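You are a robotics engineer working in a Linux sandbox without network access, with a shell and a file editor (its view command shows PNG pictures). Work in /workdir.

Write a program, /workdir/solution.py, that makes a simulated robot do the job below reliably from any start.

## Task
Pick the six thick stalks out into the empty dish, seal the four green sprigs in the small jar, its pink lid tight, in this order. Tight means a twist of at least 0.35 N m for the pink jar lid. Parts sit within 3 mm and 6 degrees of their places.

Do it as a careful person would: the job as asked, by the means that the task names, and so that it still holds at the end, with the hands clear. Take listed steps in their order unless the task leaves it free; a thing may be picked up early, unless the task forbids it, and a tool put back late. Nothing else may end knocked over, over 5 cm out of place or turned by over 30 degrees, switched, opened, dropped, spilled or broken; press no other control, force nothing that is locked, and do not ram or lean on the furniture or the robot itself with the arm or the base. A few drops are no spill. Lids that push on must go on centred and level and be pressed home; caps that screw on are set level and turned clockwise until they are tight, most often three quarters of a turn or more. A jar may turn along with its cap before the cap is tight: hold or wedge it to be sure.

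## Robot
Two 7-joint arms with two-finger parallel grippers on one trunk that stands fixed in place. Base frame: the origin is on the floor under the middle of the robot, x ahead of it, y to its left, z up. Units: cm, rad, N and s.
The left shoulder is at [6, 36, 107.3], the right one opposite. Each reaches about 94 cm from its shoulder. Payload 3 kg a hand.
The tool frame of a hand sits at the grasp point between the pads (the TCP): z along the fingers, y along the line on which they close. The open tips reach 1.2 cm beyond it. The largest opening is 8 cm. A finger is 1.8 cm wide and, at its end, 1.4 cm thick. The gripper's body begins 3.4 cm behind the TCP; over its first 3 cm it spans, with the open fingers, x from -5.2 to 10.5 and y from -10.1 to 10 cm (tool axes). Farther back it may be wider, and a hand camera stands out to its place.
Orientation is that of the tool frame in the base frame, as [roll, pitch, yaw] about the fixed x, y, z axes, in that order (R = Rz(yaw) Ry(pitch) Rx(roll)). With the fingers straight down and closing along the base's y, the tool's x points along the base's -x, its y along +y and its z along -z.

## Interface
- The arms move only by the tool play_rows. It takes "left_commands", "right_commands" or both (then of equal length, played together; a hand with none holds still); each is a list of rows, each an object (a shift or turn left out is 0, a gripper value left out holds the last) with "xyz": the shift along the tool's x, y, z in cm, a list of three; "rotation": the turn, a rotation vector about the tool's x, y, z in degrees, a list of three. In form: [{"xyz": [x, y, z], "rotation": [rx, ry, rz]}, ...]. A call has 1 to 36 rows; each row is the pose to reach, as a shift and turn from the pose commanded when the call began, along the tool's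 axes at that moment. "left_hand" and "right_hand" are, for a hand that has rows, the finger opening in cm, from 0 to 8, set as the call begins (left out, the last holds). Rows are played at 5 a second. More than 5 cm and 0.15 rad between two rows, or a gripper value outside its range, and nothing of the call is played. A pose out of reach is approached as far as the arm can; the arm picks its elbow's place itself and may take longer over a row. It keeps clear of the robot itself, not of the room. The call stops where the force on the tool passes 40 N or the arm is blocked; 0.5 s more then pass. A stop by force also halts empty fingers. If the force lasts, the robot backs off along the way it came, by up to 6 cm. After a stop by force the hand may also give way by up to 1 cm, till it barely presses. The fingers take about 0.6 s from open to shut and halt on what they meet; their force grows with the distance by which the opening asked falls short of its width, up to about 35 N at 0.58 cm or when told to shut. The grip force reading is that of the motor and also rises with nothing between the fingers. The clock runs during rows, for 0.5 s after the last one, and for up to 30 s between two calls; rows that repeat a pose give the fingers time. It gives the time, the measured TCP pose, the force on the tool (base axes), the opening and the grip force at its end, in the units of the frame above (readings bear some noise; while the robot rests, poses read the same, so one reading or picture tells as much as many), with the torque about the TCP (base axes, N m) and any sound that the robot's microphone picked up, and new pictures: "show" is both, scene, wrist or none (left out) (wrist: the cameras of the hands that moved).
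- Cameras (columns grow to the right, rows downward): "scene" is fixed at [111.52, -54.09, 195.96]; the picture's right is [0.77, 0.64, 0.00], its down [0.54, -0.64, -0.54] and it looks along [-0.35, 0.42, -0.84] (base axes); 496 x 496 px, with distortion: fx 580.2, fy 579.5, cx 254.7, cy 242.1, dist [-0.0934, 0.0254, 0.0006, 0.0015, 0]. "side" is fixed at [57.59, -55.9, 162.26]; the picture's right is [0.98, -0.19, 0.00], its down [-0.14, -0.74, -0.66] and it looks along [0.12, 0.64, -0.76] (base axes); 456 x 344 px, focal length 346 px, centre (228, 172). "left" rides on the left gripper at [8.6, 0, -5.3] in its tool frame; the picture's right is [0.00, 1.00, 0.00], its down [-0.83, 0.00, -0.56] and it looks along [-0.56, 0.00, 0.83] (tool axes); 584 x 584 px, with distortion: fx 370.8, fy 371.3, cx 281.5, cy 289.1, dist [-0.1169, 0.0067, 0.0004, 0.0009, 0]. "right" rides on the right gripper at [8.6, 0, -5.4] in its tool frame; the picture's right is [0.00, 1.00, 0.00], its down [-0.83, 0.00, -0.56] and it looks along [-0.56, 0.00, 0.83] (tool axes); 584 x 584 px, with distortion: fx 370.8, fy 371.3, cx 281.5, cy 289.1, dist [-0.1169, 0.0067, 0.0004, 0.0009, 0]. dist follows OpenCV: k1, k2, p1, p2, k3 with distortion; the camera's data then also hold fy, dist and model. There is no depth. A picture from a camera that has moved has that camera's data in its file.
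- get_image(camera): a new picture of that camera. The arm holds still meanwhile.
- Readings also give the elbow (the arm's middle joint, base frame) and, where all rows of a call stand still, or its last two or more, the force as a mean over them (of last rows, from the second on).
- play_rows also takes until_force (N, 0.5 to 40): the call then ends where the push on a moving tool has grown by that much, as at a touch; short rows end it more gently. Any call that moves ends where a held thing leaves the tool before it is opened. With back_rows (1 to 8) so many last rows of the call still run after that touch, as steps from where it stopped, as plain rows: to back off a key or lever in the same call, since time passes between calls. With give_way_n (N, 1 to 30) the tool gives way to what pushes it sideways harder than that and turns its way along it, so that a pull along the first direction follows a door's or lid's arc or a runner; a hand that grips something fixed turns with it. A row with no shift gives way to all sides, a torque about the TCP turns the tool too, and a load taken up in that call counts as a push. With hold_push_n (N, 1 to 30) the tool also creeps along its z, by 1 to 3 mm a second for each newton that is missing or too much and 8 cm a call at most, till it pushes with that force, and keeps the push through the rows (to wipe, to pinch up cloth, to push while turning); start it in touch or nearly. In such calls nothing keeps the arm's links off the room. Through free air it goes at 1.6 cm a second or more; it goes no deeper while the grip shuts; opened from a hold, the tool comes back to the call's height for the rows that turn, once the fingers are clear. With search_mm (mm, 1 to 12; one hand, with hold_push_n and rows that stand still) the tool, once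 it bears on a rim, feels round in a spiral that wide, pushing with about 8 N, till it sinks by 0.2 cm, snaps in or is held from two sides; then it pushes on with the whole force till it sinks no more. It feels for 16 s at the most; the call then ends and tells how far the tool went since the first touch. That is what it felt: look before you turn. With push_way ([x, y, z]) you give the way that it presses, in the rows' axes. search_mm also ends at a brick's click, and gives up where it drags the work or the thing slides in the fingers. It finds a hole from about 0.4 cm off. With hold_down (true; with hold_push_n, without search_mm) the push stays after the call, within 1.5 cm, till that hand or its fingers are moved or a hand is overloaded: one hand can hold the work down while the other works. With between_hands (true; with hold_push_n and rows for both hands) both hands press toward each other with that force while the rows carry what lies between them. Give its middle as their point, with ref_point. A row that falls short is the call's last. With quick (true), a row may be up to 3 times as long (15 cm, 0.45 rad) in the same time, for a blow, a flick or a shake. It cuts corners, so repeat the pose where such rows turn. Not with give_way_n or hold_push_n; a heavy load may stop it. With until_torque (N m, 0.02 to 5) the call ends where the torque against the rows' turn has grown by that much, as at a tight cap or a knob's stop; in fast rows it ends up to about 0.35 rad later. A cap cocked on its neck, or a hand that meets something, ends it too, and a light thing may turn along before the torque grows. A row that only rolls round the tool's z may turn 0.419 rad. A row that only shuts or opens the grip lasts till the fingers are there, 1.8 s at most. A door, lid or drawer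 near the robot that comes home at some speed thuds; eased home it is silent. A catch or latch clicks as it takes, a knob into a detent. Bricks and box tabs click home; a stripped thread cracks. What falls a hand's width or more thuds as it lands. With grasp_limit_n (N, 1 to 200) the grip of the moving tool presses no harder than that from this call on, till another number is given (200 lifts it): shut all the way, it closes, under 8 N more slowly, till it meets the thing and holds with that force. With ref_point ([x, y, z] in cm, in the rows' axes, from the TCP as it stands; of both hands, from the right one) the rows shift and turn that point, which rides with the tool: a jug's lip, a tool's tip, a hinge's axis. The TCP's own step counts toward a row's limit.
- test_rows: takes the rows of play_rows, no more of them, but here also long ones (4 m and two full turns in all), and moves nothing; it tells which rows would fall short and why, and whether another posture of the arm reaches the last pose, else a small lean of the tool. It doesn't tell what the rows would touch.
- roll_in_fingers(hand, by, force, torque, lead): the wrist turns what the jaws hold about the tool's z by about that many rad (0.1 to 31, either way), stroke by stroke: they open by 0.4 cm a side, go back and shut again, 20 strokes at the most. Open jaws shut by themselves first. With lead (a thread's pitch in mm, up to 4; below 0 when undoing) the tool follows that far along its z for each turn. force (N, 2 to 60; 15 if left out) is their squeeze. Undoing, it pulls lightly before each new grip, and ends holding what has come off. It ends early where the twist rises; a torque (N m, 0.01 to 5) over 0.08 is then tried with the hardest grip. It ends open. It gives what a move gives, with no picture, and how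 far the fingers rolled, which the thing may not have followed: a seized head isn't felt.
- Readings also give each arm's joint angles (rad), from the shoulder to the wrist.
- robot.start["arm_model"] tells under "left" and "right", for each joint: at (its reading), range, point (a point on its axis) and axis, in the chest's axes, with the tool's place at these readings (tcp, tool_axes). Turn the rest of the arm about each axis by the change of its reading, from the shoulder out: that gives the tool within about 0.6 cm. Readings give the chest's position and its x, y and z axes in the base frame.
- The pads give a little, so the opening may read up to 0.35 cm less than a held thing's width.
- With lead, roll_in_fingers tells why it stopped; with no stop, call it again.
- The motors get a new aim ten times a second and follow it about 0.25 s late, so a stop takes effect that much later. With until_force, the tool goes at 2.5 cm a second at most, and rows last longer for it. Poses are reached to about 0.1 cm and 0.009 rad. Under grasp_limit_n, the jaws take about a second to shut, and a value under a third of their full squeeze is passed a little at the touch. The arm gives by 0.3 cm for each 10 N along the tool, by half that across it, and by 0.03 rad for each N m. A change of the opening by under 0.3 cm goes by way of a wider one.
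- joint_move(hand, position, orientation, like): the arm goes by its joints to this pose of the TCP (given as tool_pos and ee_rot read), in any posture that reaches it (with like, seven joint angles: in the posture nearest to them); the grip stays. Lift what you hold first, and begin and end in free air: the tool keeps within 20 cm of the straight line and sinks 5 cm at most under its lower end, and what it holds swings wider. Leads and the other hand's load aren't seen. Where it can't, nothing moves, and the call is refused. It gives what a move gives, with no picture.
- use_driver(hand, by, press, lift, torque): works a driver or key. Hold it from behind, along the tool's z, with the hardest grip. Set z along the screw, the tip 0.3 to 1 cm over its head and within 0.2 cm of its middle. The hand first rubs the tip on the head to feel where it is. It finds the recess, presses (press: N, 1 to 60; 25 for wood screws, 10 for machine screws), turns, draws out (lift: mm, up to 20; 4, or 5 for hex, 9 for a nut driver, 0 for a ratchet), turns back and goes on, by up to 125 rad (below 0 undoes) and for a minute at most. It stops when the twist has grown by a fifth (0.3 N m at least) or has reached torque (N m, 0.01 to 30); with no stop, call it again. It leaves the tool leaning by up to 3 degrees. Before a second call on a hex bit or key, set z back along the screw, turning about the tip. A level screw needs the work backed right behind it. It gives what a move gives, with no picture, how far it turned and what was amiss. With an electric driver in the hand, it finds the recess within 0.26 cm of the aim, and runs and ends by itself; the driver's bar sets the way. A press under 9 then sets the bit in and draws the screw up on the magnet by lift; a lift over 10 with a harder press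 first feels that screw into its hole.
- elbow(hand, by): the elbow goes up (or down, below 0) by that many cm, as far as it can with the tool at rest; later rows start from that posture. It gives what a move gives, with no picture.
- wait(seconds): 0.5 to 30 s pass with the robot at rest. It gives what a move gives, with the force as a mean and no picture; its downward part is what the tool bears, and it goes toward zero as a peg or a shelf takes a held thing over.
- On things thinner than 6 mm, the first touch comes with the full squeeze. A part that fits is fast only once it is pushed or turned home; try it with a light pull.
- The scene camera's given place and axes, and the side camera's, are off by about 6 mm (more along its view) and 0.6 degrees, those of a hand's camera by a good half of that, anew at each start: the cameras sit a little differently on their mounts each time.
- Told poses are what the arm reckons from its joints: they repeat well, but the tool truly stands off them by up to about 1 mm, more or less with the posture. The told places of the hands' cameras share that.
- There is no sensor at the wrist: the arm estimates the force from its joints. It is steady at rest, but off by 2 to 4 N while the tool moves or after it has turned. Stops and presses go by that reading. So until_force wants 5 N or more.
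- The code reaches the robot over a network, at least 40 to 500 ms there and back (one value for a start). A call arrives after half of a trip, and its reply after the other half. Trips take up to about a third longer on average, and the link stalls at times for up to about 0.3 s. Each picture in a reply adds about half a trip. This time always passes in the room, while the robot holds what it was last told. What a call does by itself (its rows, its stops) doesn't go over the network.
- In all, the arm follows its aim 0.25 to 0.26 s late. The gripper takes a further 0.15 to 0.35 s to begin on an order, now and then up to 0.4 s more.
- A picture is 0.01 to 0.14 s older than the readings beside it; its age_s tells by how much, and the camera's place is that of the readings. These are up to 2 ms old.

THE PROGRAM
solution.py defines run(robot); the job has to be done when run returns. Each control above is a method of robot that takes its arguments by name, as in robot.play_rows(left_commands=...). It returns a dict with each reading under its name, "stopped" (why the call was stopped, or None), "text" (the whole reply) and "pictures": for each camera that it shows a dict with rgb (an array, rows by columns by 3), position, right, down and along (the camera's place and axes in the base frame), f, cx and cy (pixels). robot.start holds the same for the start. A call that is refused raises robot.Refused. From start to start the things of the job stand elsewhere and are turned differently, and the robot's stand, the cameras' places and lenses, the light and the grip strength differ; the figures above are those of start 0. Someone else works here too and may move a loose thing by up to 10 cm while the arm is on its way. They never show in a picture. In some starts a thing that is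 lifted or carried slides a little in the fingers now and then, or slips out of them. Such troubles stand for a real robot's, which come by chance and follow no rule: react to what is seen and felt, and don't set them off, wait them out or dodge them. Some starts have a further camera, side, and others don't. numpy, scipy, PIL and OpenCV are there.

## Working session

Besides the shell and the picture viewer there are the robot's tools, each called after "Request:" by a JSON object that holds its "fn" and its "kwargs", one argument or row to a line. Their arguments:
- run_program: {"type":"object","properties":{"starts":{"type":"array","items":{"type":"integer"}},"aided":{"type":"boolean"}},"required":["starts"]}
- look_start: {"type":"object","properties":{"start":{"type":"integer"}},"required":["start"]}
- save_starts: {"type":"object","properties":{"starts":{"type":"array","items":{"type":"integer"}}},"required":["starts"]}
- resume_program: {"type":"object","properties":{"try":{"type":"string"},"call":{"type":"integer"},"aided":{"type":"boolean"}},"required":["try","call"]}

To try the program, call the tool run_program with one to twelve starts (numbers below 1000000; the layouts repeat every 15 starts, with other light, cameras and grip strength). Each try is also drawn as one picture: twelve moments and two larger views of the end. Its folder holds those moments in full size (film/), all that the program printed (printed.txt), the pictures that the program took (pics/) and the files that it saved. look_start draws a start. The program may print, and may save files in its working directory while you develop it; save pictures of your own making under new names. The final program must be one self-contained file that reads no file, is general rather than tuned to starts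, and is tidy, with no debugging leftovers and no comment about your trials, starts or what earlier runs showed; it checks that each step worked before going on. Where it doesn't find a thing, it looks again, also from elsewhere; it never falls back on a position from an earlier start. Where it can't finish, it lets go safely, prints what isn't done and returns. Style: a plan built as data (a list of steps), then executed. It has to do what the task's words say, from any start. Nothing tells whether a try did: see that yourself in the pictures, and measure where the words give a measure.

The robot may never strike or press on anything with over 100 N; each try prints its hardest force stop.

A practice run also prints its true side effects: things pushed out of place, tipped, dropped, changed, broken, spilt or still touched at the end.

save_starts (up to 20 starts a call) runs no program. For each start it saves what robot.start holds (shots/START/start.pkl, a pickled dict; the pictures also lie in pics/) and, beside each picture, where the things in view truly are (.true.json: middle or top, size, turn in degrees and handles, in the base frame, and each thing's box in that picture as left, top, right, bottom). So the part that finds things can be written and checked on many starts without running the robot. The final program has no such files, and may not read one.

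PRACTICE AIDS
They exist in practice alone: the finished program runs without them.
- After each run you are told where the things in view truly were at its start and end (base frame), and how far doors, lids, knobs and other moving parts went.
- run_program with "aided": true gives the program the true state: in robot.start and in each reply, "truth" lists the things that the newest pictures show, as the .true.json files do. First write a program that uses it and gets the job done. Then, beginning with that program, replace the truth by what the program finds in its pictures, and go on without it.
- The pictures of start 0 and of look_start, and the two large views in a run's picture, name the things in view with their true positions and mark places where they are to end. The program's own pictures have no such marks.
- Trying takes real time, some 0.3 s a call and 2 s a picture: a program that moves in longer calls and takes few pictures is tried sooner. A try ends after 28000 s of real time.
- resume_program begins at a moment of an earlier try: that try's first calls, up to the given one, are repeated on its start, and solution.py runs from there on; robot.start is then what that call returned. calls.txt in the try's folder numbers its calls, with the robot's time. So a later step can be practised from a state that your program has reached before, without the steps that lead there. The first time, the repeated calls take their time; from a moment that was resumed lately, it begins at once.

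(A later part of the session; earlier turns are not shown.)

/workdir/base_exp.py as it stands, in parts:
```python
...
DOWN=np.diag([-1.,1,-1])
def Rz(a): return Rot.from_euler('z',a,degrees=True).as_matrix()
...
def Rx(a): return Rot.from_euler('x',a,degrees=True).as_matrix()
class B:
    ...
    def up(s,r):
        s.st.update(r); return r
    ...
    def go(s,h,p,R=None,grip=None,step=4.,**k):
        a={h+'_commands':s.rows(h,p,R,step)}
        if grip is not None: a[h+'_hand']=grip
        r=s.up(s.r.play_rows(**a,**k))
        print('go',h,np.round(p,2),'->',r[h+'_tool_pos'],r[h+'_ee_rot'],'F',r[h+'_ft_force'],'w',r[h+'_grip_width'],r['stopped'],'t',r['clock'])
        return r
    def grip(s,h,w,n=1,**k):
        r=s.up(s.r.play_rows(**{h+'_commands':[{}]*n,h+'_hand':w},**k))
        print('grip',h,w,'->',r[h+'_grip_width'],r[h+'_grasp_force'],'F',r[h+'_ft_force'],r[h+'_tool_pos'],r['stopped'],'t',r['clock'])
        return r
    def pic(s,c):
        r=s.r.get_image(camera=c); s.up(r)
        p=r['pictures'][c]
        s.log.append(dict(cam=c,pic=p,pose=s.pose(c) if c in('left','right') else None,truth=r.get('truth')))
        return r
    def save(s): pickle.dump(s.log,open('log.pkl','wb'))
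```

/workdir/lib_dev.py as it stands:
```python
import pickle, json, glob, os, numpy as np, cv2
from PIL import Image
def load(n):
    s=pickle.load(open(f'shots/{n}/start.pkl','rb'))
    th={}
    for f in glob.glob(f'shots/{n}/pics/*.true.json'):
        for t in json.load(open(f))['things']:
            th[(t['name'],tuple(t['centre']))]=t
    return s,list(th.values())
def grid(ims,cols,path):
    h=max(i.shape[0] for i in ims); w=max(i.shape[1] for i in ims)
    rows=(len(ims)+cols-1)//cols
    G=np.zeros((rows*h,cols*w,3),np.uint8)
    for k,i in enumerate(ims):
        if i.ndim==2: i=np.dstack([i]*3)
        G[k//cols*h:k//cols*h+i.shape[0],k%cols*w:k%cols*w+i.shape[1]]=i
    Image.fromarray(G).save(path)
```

```bash
cd /workdir; grep -v -E '^(left_|right_|chest|clock|left joints)' runs/003_start0/printed.txt | cut -c1-250 | head -62; python3 -c "
from lib_dev import *
L=pickle.load(open('runs/003_start0/log.pkl','rb'))
print(len(L))
grid([cv2.resize(l['pic']['rgb'],None,fx=.7,fy=.7,interpolation=cv2.INTER_AREA) for l in L],4,'v/a.png')
"
```

```text
go right [ 48 -36 110] -> [48.0, -36.0, 110.04] [3.14, 0.0, -3.14] F [1.2, 0.7, -0.7] w 8.02 None t 1.6
go left [75.5   2.37 92.  ] -> [75.46, 2.34, 92.08] [3.138, 0.002, 2.44] F [-3.0, -0.7, -1.5] w 2.55 None t 4.1
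go left [75.5   2.37 80.  ] -> [75.48, 2.34, 79.94] [-3.141, -0.002, 2.442] F [-2.1, -0.3, -2.6] w 2.55 None t 5.7
   rest [75.48, 2.36, 79.94] [3.14, -0.002, 2.443] [-1.5, -0.4, -2.2] [0.35, -0.13, -0.08] 2.55
go left [75.5   2.37 76.8 ] -> [75.51, 2.35, 77.55] [3.141, -0.002, 2.442] F [0.2, 0.8, 2.9] w 2.55 stopped in row 27 (left hand): the force on the tool changed by as much as was asked; the commanded pose now lies on the row's line, as far along as t
stopped in row 27 (left hand): the force on the tool changed by as much as was asked; the commanded pose now lies on the row's line, as far along as the tool got
   rest [75.51, 2.35, 77.55] [3.14, -0.002, 2.443] [0.0, 0.5, 2.7] [-0.3, 0.06, -0.03] 2.55
go left [75.51  2.35 77.65] -> [75.53, 2.38, 77.68] [-3.133, 0.005, 2.451] F [-1.2, 0.7, 0.4] w 2.55 None t 16.0
grip left 0 -> 0.53 35.2 F [-0.9, 0.3, 0.2] [75.53, 2.4, 77.67] None t 17.2
go left [75.51  2.35 87.55] -> [75.47, 2.37, 87.5] [-3.138, -0.002, 2.44] F [-0.4, 1.1, 1.1] w 0.53 None t 18.5
go left [65 55 88] -> [64.95, 54.93, 88.08] [3.138, 0.003, -3.136] F [2.1, -1.9, 1.7] w 0.53 None t 21.9
go left [65 55 78] -> [65.0, 54.93, 77.98] [3.14, -0.002, 3.136] F [1.1, -1.3, 3.1] w 0.53 None t 23.1
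grip left 3 -> 3.04 0.1 F [1.8, -0.7, 2.3] [64.99, 54.95, 77.99] None t 24.2
go left [65 55 90] -> [64.95, 55.03, 90.03] [-3.136, 0.005, 3.137] F [1.7, -0.4, -0.6] w 3.04 None t 25.6
grip left 0 -> 0.0 25.4 F [1.8, -1.1, -0.2] [64.96, 55.03, 90.05] None t 26.8
grip left 4 -> 3.99 0.0 F [2.2, -0.8, -0.1] [64.96, 55.03, 90.06] None t 28.2
go left [69.2 40.3 90. ] -> [69.16, 40.39, 89.89] [-3.14, -0.005, 2.112] F [-2.0, 0.8, 2.5] w 3.99 None t 30.4
go left [69.2 40.3 90. ] -> [69.19, 40.19, 90.07] [3.136, 0.265, 2.356] F [-1.7, 1.2, 1.4] w 3.99 None t 31.5
go left [69.2 40.3 77.7] -> [69.18, 40.31, 77.62] [-3.136, 0.264, 2.356] F [-1.5, -1.5, -0.9] w 3.99 None t 37.2
grip left 0 -> 2.2 8.8 F [-1.5, -1.6, -0.9] [69.19, 40.31, 77.63] None t 39.6
go left [69.2 40.3 90. ] -> [69.15, 40.28, 90.04] [-3.139, 0.257, 2.356] F [-0.4, 1.0, -2.1] w 2.2 None t 41.1
go left [78.9 33.8 90. ] -> [78.97, 33.77, 90.09] [-3.142, 0.004, -3.138] F [1.1, -1.0, 2.4] w 2.2 None t 42.9
go left [78.9 33.8 86.3] -> [78.85, 33.85, 86.22] [-3.14, 0.0, 3.138] F [3.6, -0.1, -0.2] w 2.2 None t 43.9
grip left 3 -> 3.0 0.1 F [3.3, -0.4, -0.3] [78.84, 33.84, 86.25] None t 45.6
go left [78.9 33.8 95. ] -> [78.9, 33.77, 95.04] [-3.142, 0.0, 3.138] F [3.1, -1.3, -0.2] w 3.0 None t 46.7
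go left [64.7 29.5 95. ] -> [64.73, 29.47, 94.91] [-3.14, 0.004, -2.843] F [5.0, -1.3, -0.5] w 8.02 None t 48.2
go left [64.7 29.5 82. ] -> [64.66, 29.53, 82.13] [-3.14, -0.002, -2.846] F [3.9, -0.8, 0.8] w 8.02 None t 49.5
go left [64.7  29.5  77.45] -> [64.62, 29.46, 77.35] [-3.142, -0.002, -2.846] F [2.5, -1.9, 0.9] w 8.02 None t 51.2
go left [64.7  29.5  77.45] -> [64.78, 29.54, 77.53] [-3.14, -0.002, -2.846] F [2.9, -2.1, 0.5] w 8.02 None t 51.9
grip left 0 -> 5.89 34.4 F [4.4, -1.6, 0.3] [64.77, 29.55, 77.52] None t 53.6
go left [64.7 29.5 90. ] -> [64.7, 29.4, 89.9] [3.136, 0.0, -2.849] F [5.1, -1.0, 0.4] w 5.89 None t 55.0
go left [78.9 33.8 90. ] -> [78.89, 33.82, 90.16] [-3.14, 0.0, -1.573] F [9.2, -1.8, 0.7] w 5.89 None t 57.6
go left [78.9 33.8 87. ] -> [78.92, 33.77, 86.91] [-3.138, 0.002, -1.566] F [7.9, -1.6, 2.0] w 5.89 None t 58.5
go left [78.9 33.8 86.8] -> [78.84, 33.88, 86.8] [3.138, -0.005, -1.574] F [9.7, -3.4, 1.5] w 5.89 None t 59.2
   rest [78.83, 33.87, 86.79] [3.137, -0.005, -1.574] [10.2, -2.6, 1.4] [-0.15, 0.65, 0.51] 5.89
[{'name': 'sample jar', 'centre': [78.9, 33.8, 80.4], 'size': [5.8, 5.8, 8.8], 'yaw': 0.0, 'tilt': 0, 'foot_top_z': [76.0, 84.8]}, {'name': 'pink jar lid', 'centre': [78.8, 33.8, 86.1], 'size': [6.0, 6.0, 1.6], 'yaw': -2.0, 'tilt': 0, 'foot_top_z': [
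go left [78.9 33.8 84. ] -> [78.95, 33.8, 85.37] [3.138, -0.003, -1.574] F [-0.5, 1.4, 1.7] w 5.89 stopped in row 16 (left hand): the force on the tool changed by as much as was asked; the commanded pose now lies on the row's line, as far along as th
   rest [78.95, 33.8, 85.37] [3.138, -0.005, -1.574] [-0.6, 0.8, 0.8] [-0.07, -0.08, 0.01] 5.89
[{'name': 'sample jar', 'centre': [78.9, 33.7, 80.4], 'size': [5.8, 5.8, 8.8], 'yaw': 0.0, 'tilt': 0, 'foot_top_z': [76.0, 84.8]}, {'name': 'pink jar lid', 'centre': [78.9, 33.7, 84.7], 'size': [6.0, 6.0, 1.6], 'yaw': -2.0, 'tilt': 0, 'foot_top_z': [
turn 0 [79.16, 33.8, 85.3] [-3.14, 0.003, -2.089] [-8.5, 3.3, 28.0] [0.0, 0.22, -0.11] None ["left joints allow a turn about the tool's z of: [5.061, -1.222]"]
[([79.1, 33.7, 80.4], -3.0, 0), ([79.1, 33.7, 84.6], -31.0, 0)]
   rest [79.22, 33.8, 85.31] [-3.135, 0.005, -2.091] [-6.1, 2.9, 27.7] [-0.1, 0.1, -0.07] 5.89
turn 1 [79.28, 33.73, 85.28] [-3.136, 0.008, -2.614] [-6.5, 2.5, 28.4] [0.05, -0.11, -0.13] None ["left joints allow a turn about the tool's z of: [4.538, -1.745]"]
[([79.2, 33.7, 80.4], -4.0, 0), ([79.2, 33.7, 84.6], -61.0, 0)]
   rest [79.3, 33.72, 85.28] [-3.136, 0.01, -2.614] [-6.3, 2.7, 27.7] [0.02, -0.18, -0.14] 5.89
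turn 2 [79.32, 33.7, 85.25] [-3.138, 0.016, 3.142] [-6.4, 1.7, 26.6] [-0.04, -0.49, -0.32] None ["left joints allow a turn about the tool's z of: [4.014, -2.269]"]
[([79.2, 33.7, 80.4], -5.0, 0), ([79.2, 33.7, 84.5], -91.0, 0)]
   rest [79.33, 33.72, 85.25] [-3.138, 0.017, 3.142] [-7.3, 2.4, 28.3] [-0.03, -0.27, -0.35] 5.89
turn 3 [79.37, 33.68, 85.2] [3.14, 0.016, 2.621] [-12.0, 2.4, 28.5] [-0.3, -0.51, -0.43] None ["left joints allow a turn about the tool's z of: [3.491, -2.793]"]
[([79.3, 33.7, 80.4], -6.0, 0), ([79.3, 33.7, 84.5], -121.0, 0)]
   rest [79.37, 33.7, 85.2] [3.138, 0.016, 2.621] [-11.3, 3.5, 28.9] [-0.34, -0.52, -0.44] 5.89
turn 4 [79.34, 33.67, 85.16] [3.136, 0.011, 2.094] [-12.4, 2.9, 27.9] [-0.04, -0.85, -0.51] None ["left joints allow a turn about the tool's z of: [2.967, -3.316]"]
[([79.3, 33.8, 80.4], -6.0, 0), ([79.3, 33.8, 84.5], -151.0, 0)]
   rest [79.33, 33.68, 85.16] [3.136, 0.009, 2.094] [-12.5, 2.7, 27.5] [0.01, -0.86, -0.53] 5.89
turn 5 [79.33, 33.7, 85.13] [3.136, 0.003, 1.576] [-14.6, 5.1, 26.2] [-0.08, -0.62, -0.61] None ["left joints allow a turn about the tool's z of: [2.443, -3.84]"]
[([79.3, 33.8, 80.4], -7.0, 0), ([79.3, 33.8, 84.4], 179.0, 0)]
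   rest [79.36, 33.7, 85.13] [3.135, 0.003, 1.576] [-14.0, 5.1, 25.9] [-0.1, -0.69, -0.61] 5.89
turn 6 [79.31, 33.71, 85.09] [3.135, -0.004, 1.051] [-13.4, 6.7, 27.1] [0.18, -0.64, -0.66] None ["left joints allow a turn about the tool's z of: [1.92, -4.363]"]
[([79.4, 33.8, 80.4], -8.0, 0), ([79.3, 33.8, 84.4], 149.0, 0)]
   rest [79.31, 33.69, 85.09] [3.135, -0.006, 1.051] [-13.0, 6.4, 27.2] [0.17, -0.62, -0.68] 5.89
turn 7 [79.33, 33.72, 85.04] [3.136, -0.016, 0.523] [-15.2, 6.5, 28.1] [0.04, -1.1, -0.63] None ["left joints allow a turn about the tool's z of: [1.396, -4.887]"]
[([79.4, 33.8, 80.4], -9.0, 0), ([79.4, 33.8, 84.4], 119.0, 0)]
15
```

View /workdir/v/a.png

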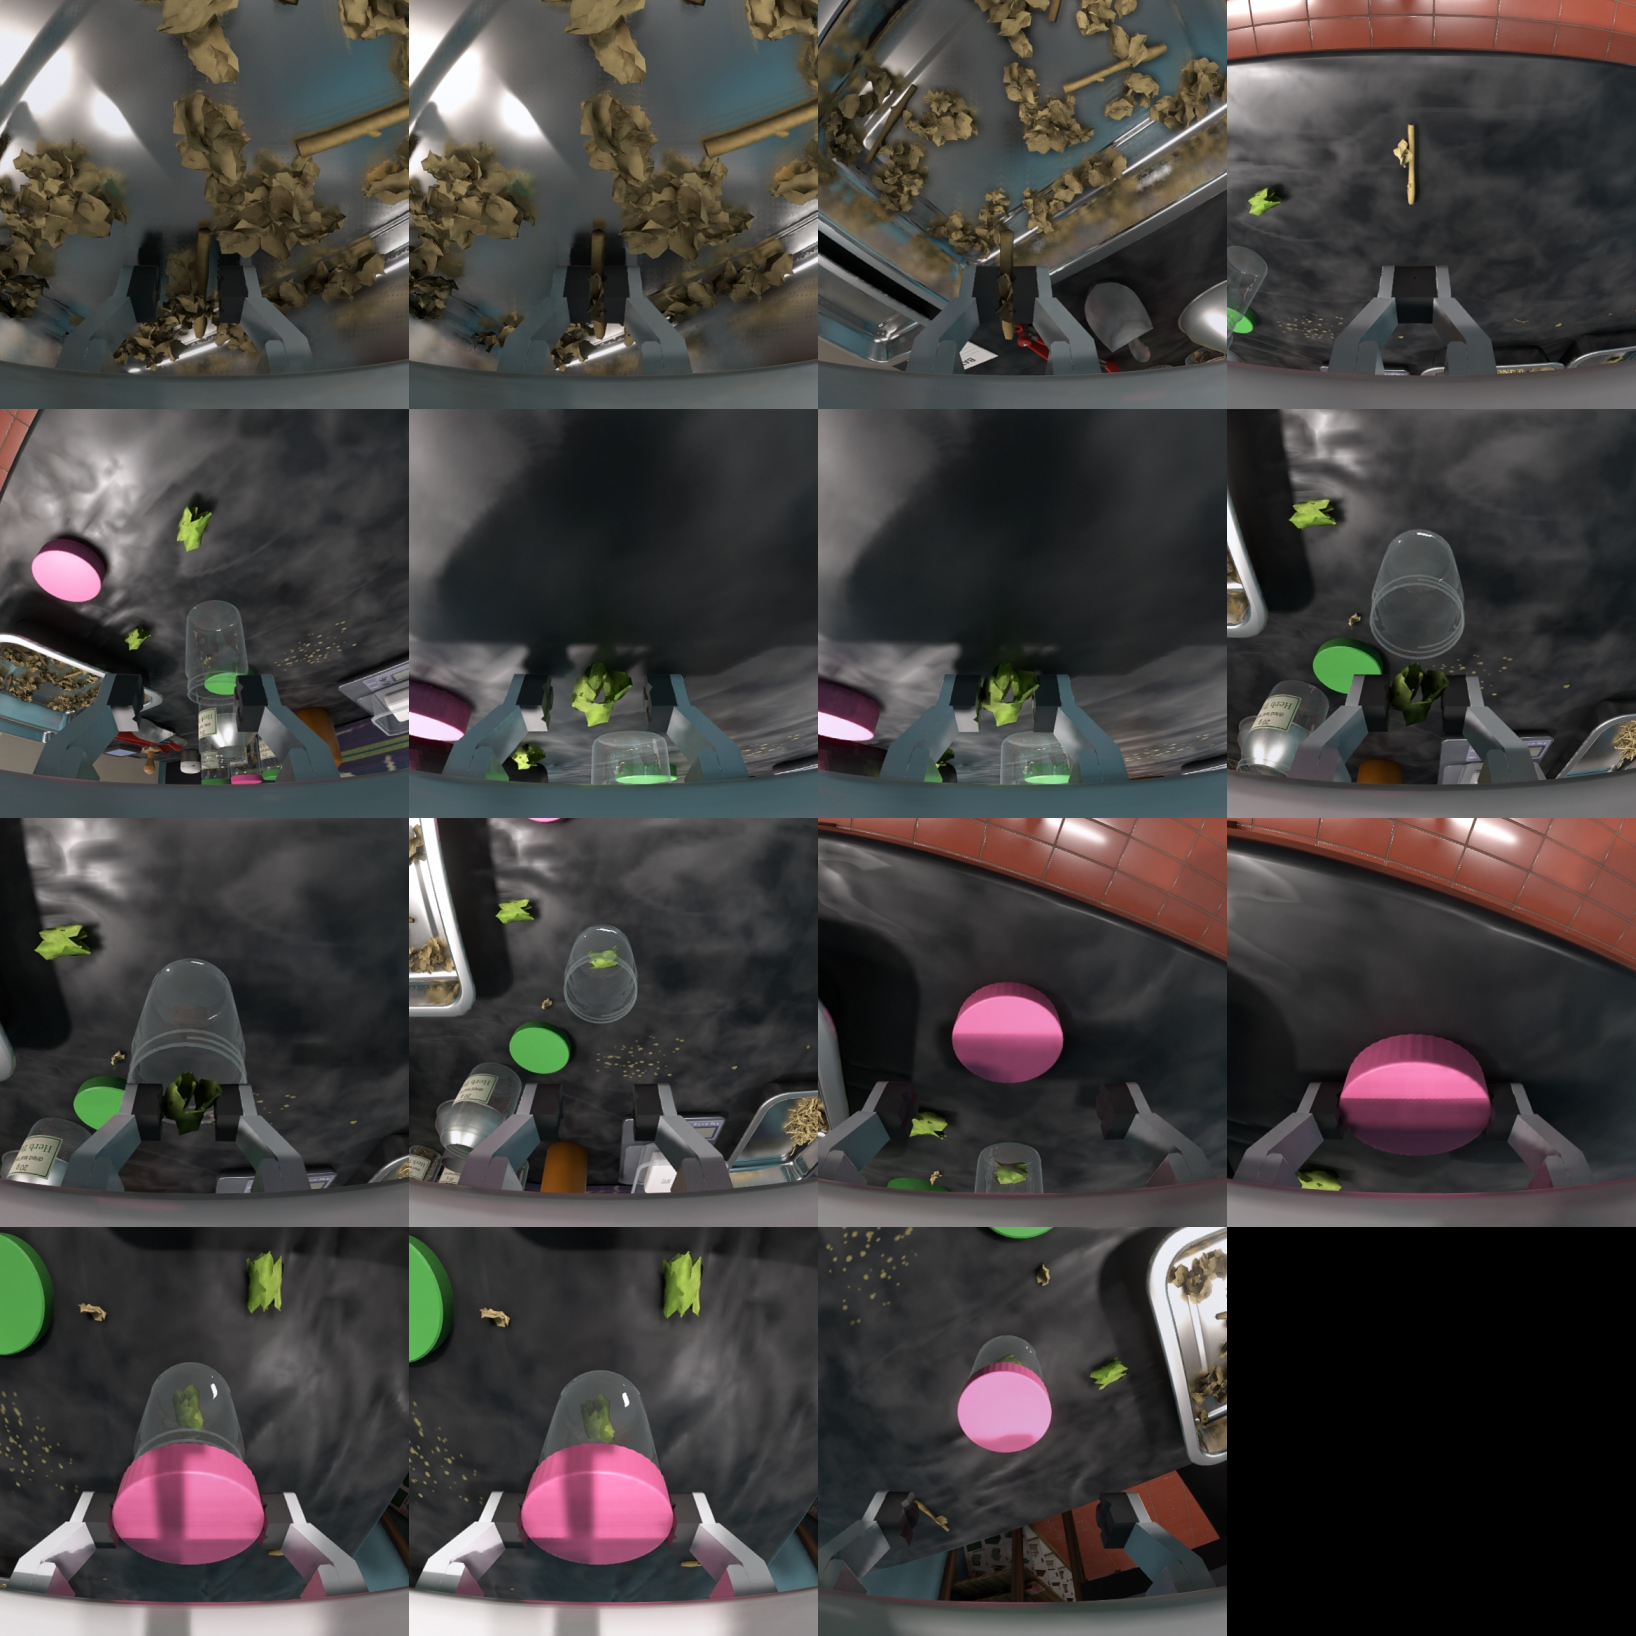

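View /workdir/runs/003_start0/film.png

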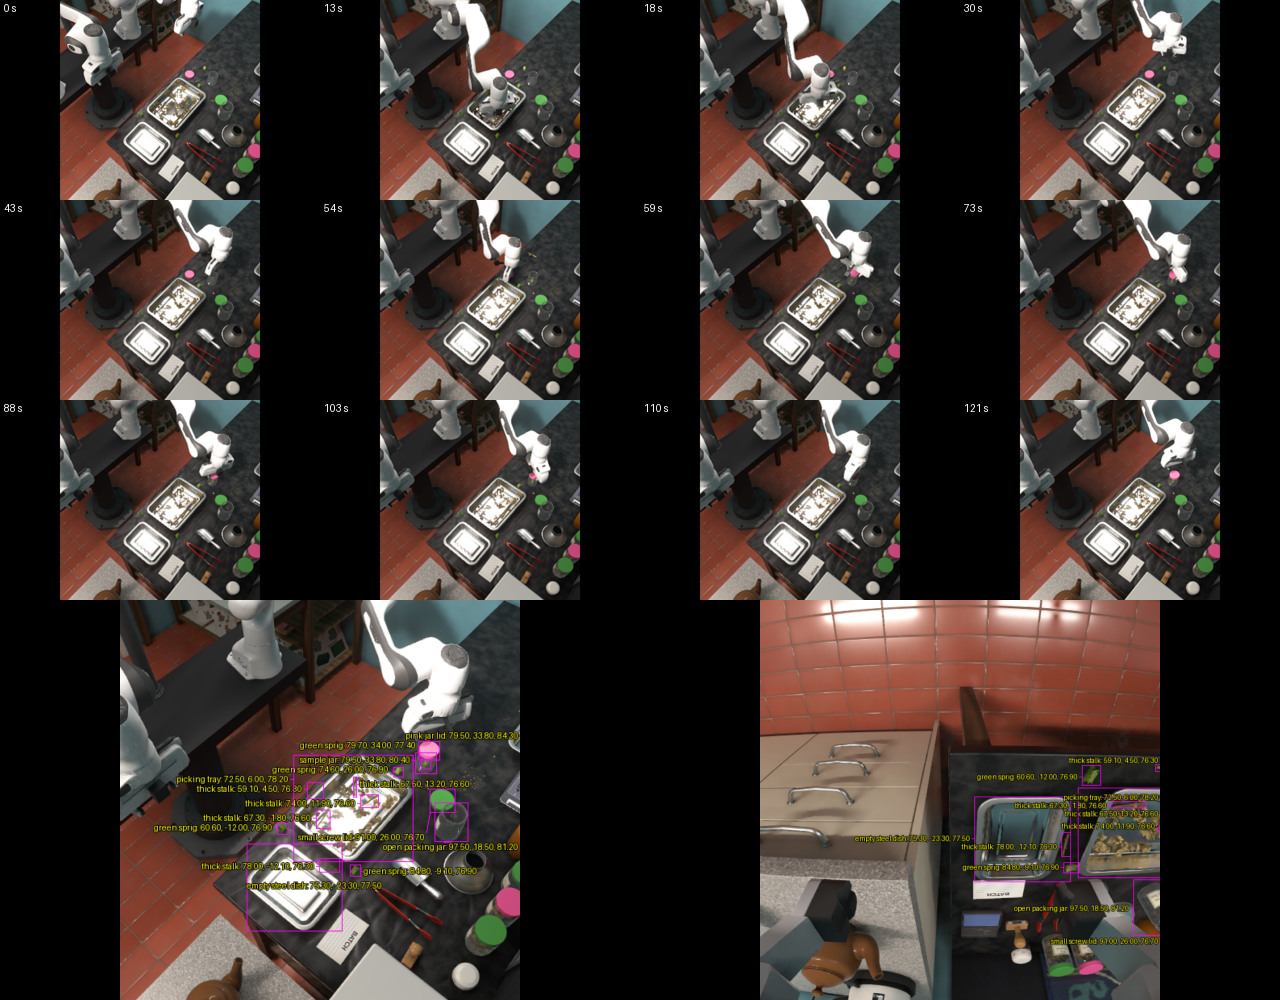

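```bash
cd /workdir; tail -5 runs/003_start0/calls.txt; cat base_exp.py > solution.py; cat >> solution.py <<'E'
def run(robot):
    b=B(robot); h='left'
    def still(n=6):
        r=b.up(robot.wait(seconds=n*0.2)); print('   rest',r[h+'_tool_pos'],r[h+'_ee_rot'],r[h+'_ft_force'],r[h+'_moment'],r[h+'_grip_width']); return r
    def tr():
        r=b.pic('side'); print([(t['centre'],t['yaw'],t['tilt']) for t in r['truth'] if t['name'] in('sample jar','pink jar lid')])
    still(); b.grip(h,8); still()
    b.go(h,[79.45,33.8,85.0],Rz(-90)@DOWN); still()
    b.go(h,[79.45,33.8,85.0],Rz(60)@DOWN); still(); b.grip(h,0,grasp_limit_n=200); still(); tr()
    for k in range(10):
        rows=[dict(rotation=[0,0,3*(i+1)]) for i in range(5)]+[dict(rotation=[0,0,15])]*3
        r=b.up(robot.play_rows(left_commands=rows,hold_push_n=28,until_torque=0.8))
        print('turn',k,r[h+'_tool_pos'],r[h+'_ee_rot'],r[h+'_ft_force'],r[h+'_moment'],r['stopped']); tr()
        if r['stopped']: break
    still(); b.grip(h,8); still(); tr()
    r=b.up(robot.roll_in_fingers(hand=h,by=1.5,force=30,torque=0.6,lead=4)); print([l for l in r['text'].split('\n') if not l.startswith(('right_','chest'))]); tr()
E
```

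```text
69 115.1 s play_rows
70 117.7 s wait
71 119.7 s play_rows
72 121.0 s play_rows
73 121.1 s get_image
```

Request:
{"fn": "resume_program", "kwargs": {
  "try": "003_start0",
  "call": 70,
  "aided": true
}}

```text
start 0: the program ran to its end; ended at 174 s after 36 calls; force stops 0; side effects: none; picture: runs/004_start0/film.png
truly, at the start (base frame, cm): empty steel dish middle [75.3, -23.3, 77.5], turned -89.0 degrees; thick stalk middle [74.1, 11.9, 76.6], turned 74.0 degrees; thick stalk middle [78.0, -12.1, 76.3], turned 4.0 degrees; thick stalk middle [76.3, 1.7, 76.6], turned -40.0 degrees; thick stalk middle [67.3, -1.8, 76.6], turned -82.0 degrees; thick stalk middle [59.1, 4.5, 76.3], turned 91.0 degrees; thick stalk middle [67.5, 13.2, 76.6], turned -54.0 degrees; sample jar middle [78.9, 33.8, 80.4], turned 0.0 degrees; green sprig middle [74.6, 26.0, 76.9], turned 98.0 degrees; green sprig middle [69.2, 40.3, 76.9], turned 121.0 degrees; green sprig middle [84.8, -9.1, 76.9], turned 97.0 degrees; green sprig middle [60.6, -12.0, 76.9], turned -14.0 degrees; pink jar lid middle [64.7, 29.5, 76.8], turned -74.0 degrees; picking tray middle [72.5, 6.0, 78.2], turned 0.0 degrees
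truly, at the end (base frame, cm): empty steel dish middle [75.3, -23.3, 77.5], turned -89.0 degrees; thick stalk middle [74.0, 11.9, 76.6], turned 75.0 degrees; thick stalk middle [78.0, -12.1, 76.3], turned 4.0 degrees; thick stalk middle [66.1, 54.3, 76.3], turned -1.0 degrees; thick stalk middle [67.3, -1.8, 76.6], turned -82.0 degrees; thick stalk middle [59.1, 4.5, 76.3], turned 91.0 degrees; thick stalk middle [67.5, 13.2, 76.6], turned -54.0 degrees; sample jar middle [80.0, 33.6, 80.4], turned 166.0 degrees; green sprig middle [74.6, 26.0, 76.9], turned 98.0 degrees; green sprig middle [79.8, 33.6, 77.4], turned -92.0 degrees; green sprig middle [84.8, -9.1, 76.9], turned 97.0 degrees; green sprig middle [60.6, -12.0, 76.9], turned -14.0 degrees; pink jar lid middle [80.0, 33.6, 84.3], turned -177.0 degrees; small screw lid middle [91.0, 26.0, 76.7], turned -90.0 degrees; open packing jar middle [97.5, 18.5, 81.2], turned -75.0 degrees; picking tray middle [72.5, 6.0, 78.2], turned 0.0 degrees
truly, parts that move: scale tare button slides from 0 (shut) to 2 (open) mm: -0 at the start, -0 to -0 on the way, -0 at the end
, -0.24] 5.89
[([79.5, 33.8, 80.4], -10.0, 0), ([79.5, 33.9, 84.4], 58.0, 0)]
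turn 0 [79.71, 33.8, 84.98] [-3.14, 0.012, -2.35] [-8.6, 1.3, 26.8] [0.25, -0.05, -0.06] None
[([79.7, 33.8, 80.4], -14.0, 0), ([79.7, 33.8, 84.3], 44.0, 0)]
turn 1 [79.79, 33.78, 84.95] [-3.136, 0.019, -2.611] [-7.4, 2.9, 27.9] [0.14, -0.08, -0.17] None
[([79.8, 33.8, 80.4], -14.0, 0), ([79.8, 33.8, 84.3], 29.0, 0)]
turn 2 [79.88, 33.77, 84.94] [-3.138, 0.019, -2.878] [-8.3, 1.4, 28.3] [0.2, -0.36, -0.37] None
[([79.9, 33.8, 80.4], -15.0, 0), ([79.9, 33.8, 84.3], 14.0, 0)]
turn 3 [79.91, 33.78, 84.93] [-3.14, 0.024, -3.138] [-8.6, 3.2, 27.4] [-0.07, -0.47, -0.32] None
[([79.9, 33.8, 80.4], -19.0, 0), ([79.9, 33.8, 84.3], -1.0, 0)]
turn 4 [79.95, 33.73, 84.93] [3.138, 0.023, 2.883] [-10.7, 1.7, 30.1] [-0.02, -0.67, -0.34] None
[([80.0, 33.7, 80.4], -34.0, 0), ([80.0, 33.7, 84.3], -16.0, 0)]
turn 5 [79.97, 33.66, 84.93] [3.14, 0.024, 2.621] [-8.9, 0.7, 27.1] [0.01, -0.7, -0.39] None
[([80.0, 33.7, 80.4], -49.0, 0), ([80.0, 33.7, 84.3], -31.0, 0)]
turn 6 [80.03, 33.64, 84.92] [3.136, 0.023, 2.36] [-10.3, 1.4, 28.3] [-0.08, -0.57, -0.41] None
[([80.1, 33.6, 80.4], -63.0, 0), ([80.1, 33.6, 84.3], -46.0, 0)]
turn 7 [79.98, 33.53, 84.92] [3.131, 0.019, 2.094] [-11.3, 0.8, 27.9] [-0.14, -0.54, -0.44] None
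[([80.0, 33.5, 80.4], -78.0, 0), ([80.0, 33.5, 84.3], -62.0, 0)]
turn 8 [79.96, 33.52, 84.91] [3.129, 0.009, 1.836] [-13.3, -1.1, 28.8] [0.22, -0.77, -0.57] None
[([80.0, 33.5, 80.4], -93.0, 0), ([80.0, 33.5, 84.3], -76.0, 0)]
turn 9 [79.87, 33.56, 84.92] [3.126, 0.007, 1.576] [-13.2, 1.3, 28.6] [0.06, -0.39, -0.57] None
[([79.9, 33.5, 80.4], -108.0, 0), ([79.9, 33.5, 84.3], -91.0, 1)]
   rest [79.89, 33.59, 84.92] [3.126, 0.005, 1.576] [-13.9, 2.2, 27.6] [0.13, -0.48, -0.58] 5.89
grip left 8 -> 7.98 0.0 F [-11.5, 4.3, -3.8] [79.97, 33.69, 84.94] None t 164.6
   rest [79.97, 33.68, 84.95] [3.128, 0.005, 1.576] [-11.9, 4.4, -3.9] [0.14, -0.78, -0.6] 7.98
[([79.2, 33.7, 80.5], -108.0, 3), ([79.0, 33.7, 84.4], -91.0, 3)]
['clock: 173.9', 'left_tool_pos: [79.98, 33.64, 84.93]', 'left_ee_rot: [3.14, 0.0, 0.073]', 'left_ft_force: [-14.9, 4.7, -1.9]', 'left_mean force: [-15.42, 4.31, -1.59]', 'left_moment: [0.09, -1.15, -0.77]', 'left_grip_width: 7.37', 'left_grasp_force: 0.0', 'left_joint angles: [-0.351, 0.951, 0.543, 1.319, -0.517, 1.011, -2.787]', 'left_elbow: [35.51, 42.21, 119.86]', 'fingers rolled: 1.501', 'strokes: 2']
[([80.0, 33.6, 80.4], 166.0, 0), ([80.0, 33.6, 84.3], -177.0, 0)]
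```

```bash
cd /workdir; tail -2 runs/004_start0/calls.txt; cat base_exp.py > solution.py; cat >> solution.py <<'E'
def run(robot):
    b=B(robot); h='left'
    def still(n=6):
        r=b.up(robot.wait(seconds=n*0.2)); print('   rest',r[h+'_ee_rot'],r[h+'_ft_force'],r[h+'_moment'],'R',r['right_ee_rot'],r['right_ft_force'],r['right_moment']); return r
    def tr():
        r=b.pic('side'); print([(t['centre'],t['yaw'],t['tilt']) for t in r['truth'] if t['name'] in('sample jar','pink jar lid')])
    b.go(h,[80,33.6,95],grip=8)
    b.go(h,[58,25,104],DOWN); b.go(h,[58,25,104],DOWN,grip=2)
    SIDE=np.array([[0,0,-1],[-1,0,0],[0,1,0]]).T.astype(float)
    LOOK=Rx(-30)@SIDE
    b.go('right',[58,5,113],LOOK); b.go('right',[58,7,113],LOOK); print(b.st['right_joint angles'])
    b.pic('right')
    for a in (-90,-180,90):
        if a==90: b.go(h,[58,25,104],Rz(-45)@DOWN)
        b.go(h,[58,25,104],Rz(a)@DOWN); b.pic('right')
    b.go('right',[58,5,100],SIDE)
    b.go(h,[80,33.6,95],DOWN,grip=8); b.go(h,[80,33.6,88],DOWN); b.go(h,[80,33.6,85],DOWN,step=1); b.grip(h,0)
    b.go(h,[80,33.6,101],DOWN); b.go(h,[60,30,101],DOWN);b.go(h,[60,30,101],DOWN)
    b.go('right',[60,20,96],SIDE);b.go('right',[60,24,96],SIDE);b.pic('right'); b.go('right',[60,30,96],SIDE,step=1); print(b.st['right_joint angles'],b.st['right_elbow']); still()
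    b.grip('right',0); still(); tr(); b.pic('scene')
    for k in range(8):
        rows=[dict(rotation=[0,0,1*(i+1)]) for i in range(4)]+[dict(rotation=[0,0,4])]*2
        r=b.up(robot.play_rows(left_commands=rows,until_torque=1.0))
        print('turn',k,r[h+'_ee_rot'],r[h+'_moment'],'R',r['right_ee_rot'],r['right_moment'],r['stopped']); tr()
        if r['stopped']: break
    still(); b.grip('right',8); still(); tr()
    b.save()
E
```

```text
105 173.9 s roll_in_fingers
106 173.9 s get_image
```

Request:
{"fn": "resume_program", "kwargs": {
  "try": "004_start0",
  "call": 106,
  "aided": true
}}

```text
start 0: the program ran to its end; ended at 244 s after 50 calls; force stops 0; side effects: sprig jar/cap is still touched; picture: runs/005_start0/film.png
truly, at the start (base frame, cm): empty steel dish middle [75.3, -23.3, 77.5], turned -89.0 degrees; thick stalk middle [74.1, 11.9, 76.6], turned 74.0 degrees; thick stalk middle [78.0, -12.1, 76.3], turned 4.0 degrees; thick stalk middle [76.3, 1.7, 76.6], turned -40.0 degrees; thick stalk middle [67.3, -1.8, 76.6], turned -82.0 degrees; thick stalk middle [59.1, 4.5, 76.3], turned 91.0 degrees; thick stalk middle [67.5, 13.2, 76.6], turned -54.0 degrees; sample jar middle [78.9, 33.8, 80.4], turned 0.0 degrees; green sprig middle [74.6, 26.0, 76.9], turned 98.0 degrees; green sprig middle [69.2, 40.3, 76.9], turned 121.0 degrees; green sprig middle [84.8, -9.1, 76.9], turned 97.0 degrees; green sprig middle [60.6, -12.0, 76.9], turned -14.0 degrees; pink jar lid middle [64.7, 29.5, 76.8], turned -74.0 degrees; picking tray middle [72.5, 6.0, 78.2], turned 0.0 degrees
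truly, at the end (base frame, cm): empty steel dish middle [75.3, -23.3, 77.5], turned -89.0 degrees; thick stalk middle [74.0, 11.9, 76.6], turned 75.0 degrees; thick stalk middle [78.0, -12.1, 76.3], turned 4.0 degrees; thick stalk middle [66.1, 54.3, 76.3], turned -1.0 degrees; thick stalk middle [67.3, -1.8, 76.6], turned -82.0 degrees; thick stalk middle [59.1, 4.5, 76.3], turned 91.0 degrees; thick stalk middle [67.5, 13.2, 76.6], turned -54.0 degrees; sample jar middle [59.8, 30.1, 96.4], turned 158.0 degrees; green sprig middle [74.6, 26.0, 76.9], turned 98.0 degrees; green sprig middle [59.5, 30.2, 93.4], turned -100.0 degrees; green sprig middle [84.8, -9.1, 76.9], turned 97.0 degrees; green sprig middle [60.6, -12.0, 76.9], turned -14.0 degrees; pink jar lid middle [59.8, 30.1, 100.3], turned 156.0 degrees; picking tray middle [72.5, 6.0, 78.2], turned 0.0 degrees; small screw lid middle [91.0, 26.0, 76.7], turned -90.0 degrees; open packing jar middle [97.5, 18.5, 81.2], turned -75.0 degrees
 20.02, 96.02] [-0.9, 1.567, 0.674] F [3.2, -1.6, 5.4] w 8.02 None t 215.1
go right [60 24 96] -> [60.01, 24.02, 96.05] [-0.986, 1.567, 0.583] F [4.0, -2.8, 9.0] w 8.02 None t 216.6
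go right [60 30 96] -> [60.09, 29.94, 95.97] [2.674, 1.567, -2.037] F [2.5, -1.6, 7.2] w 8.02 None t 218.4
[0.778, 0.944, -0.035, 1.279, 2.105, 1.005, -2.367] [27.89, -14.8, 119.1]
   rest [3.14, 0.006, -3.14] [-7.9, 1.4, -2.1] [0.09, -0.68, -0.32] R [2.609, 1.567, -2.103] [3.4, -0.8, 5.7] [-0.72, -0.15, 0.24]
grip right 0 -> 5.62 35.1 F [3.0, -0.8, 7.3] [60.08, 29.96, 95.99] None t 221.9
   rest [3.14, 0.006, -3.14] [-7.5, 0.8, -1.3] [0.14, -0.67, -0.28] R [1.243, 1.567, 2.814] [3.1, -0.3, 7.1] [-0.87, -0.14, 0.15]
[([60.1, 30.0, 96.5], 166.0, 0), ([60.1, 30.0, 100.4], -178.0, 0)]
turn 0 [-3.142, 0.004, 3.072] [0.02, 0.19, 0.32] R [1.36, 1.565, 2.92] [-0.81, -0.11, -0.2] None
[([60.1, 30.0, 96.5], 165.0, 0), ([60.1, 30.0, 100.3], 178.0, 0)]
turn 1 [-3.141, 0.003, 3.006] [0.06, 0.01, 0.52] R [1.373, 1.566, 2.931] [-0.84, -0.06, -0.25] None
[([60.1, 30.0, 96.5], 165.0, 0), ([60.1, 30.0, 100.3], 175.0, 0)]
turn 2 [-3.142, 0.004, 2.932] [-0.17, 0.1, 0.58] R [1.412, 1.565, 2.966] [-0.85, -0.12, -0.32] None
[([60.1, 30.0, 96.5], 165.0, 0), ([60.1, 30.0, 100.3], 170.0, 0)]
turn 3 [3.141, 0.005, 2.864] [0.01, -0.24, 0.63] R [1.448, 1.566, 3.002] [-0.87, -0.07, -0.43] None
[([60.1, 30.0, 96.5], 165.0, 0), ([60.1, 30.0, 100.3], 166.0, 0)]
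turn 4 [-3.141, 0.005, 2.796] [0.01, -0.13, 0.74] R [1.48, 1.565, 3.031] [-0.65, 0.02, -0.39] None
[([60.1, 30.0, 96.5], 165.0, 0), ([60.1, 30.0, 100.3], 163.0, 0)]
turn 5 [3.142, 0.005, 2.74] [-0.08, -0.02, 1.17] R [1.566, 1.567, 3.102] [-0.77, 0.01, -0.92] None
[([60.0, 30.0, 96.4], 164.0, 0), ([60.0, 30.1, 100.3], 162.0, 0)]
turn 6 [3.138, 0.007, 2.672] [0.04, -0.19, 1.35] R [-0.988, 1.571, 0.544] [-0.86, -0.11, -1.16] None
[([59.9, 30.1, 96.5], 164.0, 0), ([59.9, 30.1, 100.3], 161.0, 0)]
turn 7 [3.136, 0.002, 2.592] [-0.28, -0.06, 0.96] R [1.66, 1.567, -3.081] [-0.89, -0.15, -0.87] None
[([59.9, 30.1, 96.5], 159.0, 0), ([59.9, 30.1, 100.3], 157.0, 0)]
   rest [3.136, 0.002, 2.592] [3.7, 1.9, 1.3] [-0.35, -0.12, 1.0] R [1.707, 1.568, -3.034] [-0.6, -0.1, 8.4] [-0.95, -0.11, -0.79]
grip right 8 -> 7.98 0.2 F [2.3, -2.2, 6.2] [60.1, 30.0, 95.95] None t 241.9
   rest [3.138, -0.004, 2.583] [0.2, 2.4, 1.5] [-0.24, -0.02, -0.08] R [1.922, 1.567, -2.791] [2.4, -3.9, 6.1] [-0.7, 0.01, 0.09]
[([59.8, 30.1, 96.4], 158.0, 0), ([59.8, 30.1, 100.3], 156.0, 0)]
```

```bash
cd /workdir; cat > t1.py <<'E'
from lib_dev import *
L=pickle.load(open('runs/005_start0/log.pkl','rb'))
def proj(p,P):
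    R=np.array([p['right'],p['down'],p['along']]); q=(P-p['position'])@R.T
    x=q[...,0]/q[...,2]; y=q[...,1]/q[...,2]; r=x*x+y*y; k=p.get('dist',[0]*5); s=1+k[0]*r+k[1]*r*r
    return np.stack([p['f']*x*s+p['cx'],p.get('fy',p['f'])*y*s+p['cy']],-1)
ims=[]
for l in L[:4]:
    a,z=np.meshgrid(np.arange(-14,14,.04),np.arange(20,-2,-.04))
    P=np.stack([58+a,25+0*a,104+z],-1); uv=proj(l['pic'],P).astype('f4')
    im=cv2.remap(l['pic']['rgb'],uv[...,0],uv[...,1],cv2.INTER_CUBIC)
    for g in range(-14,14,2):
        im[::3,int((g+14)/.04)]=(255,255,0); cv2.putText(im,str(g),(int((g+14)/.04),12),0,.4,(255,0,0))
    for g in range(0,20,2):
        im[int((20-g)/.04),::3]=(255,255,0); cv2.putText(im,str(g),(0,int((20-g)/.04)),0,.4,(255,0,0))
    ims.append(im)
ims=[ims[0],ims[1],L[5]['pic']['rgb'],L[6]['pic']['rgb']]
ims[2]=cv2.resize(ims[2],None,fx=1.5,fy=1.5)
grid(ims,2,'v/a.png')
E
python3 t1.py; grep -i -E 'sound|crack' runs/005_start0/printed.txt
```

```text
(no output)
```

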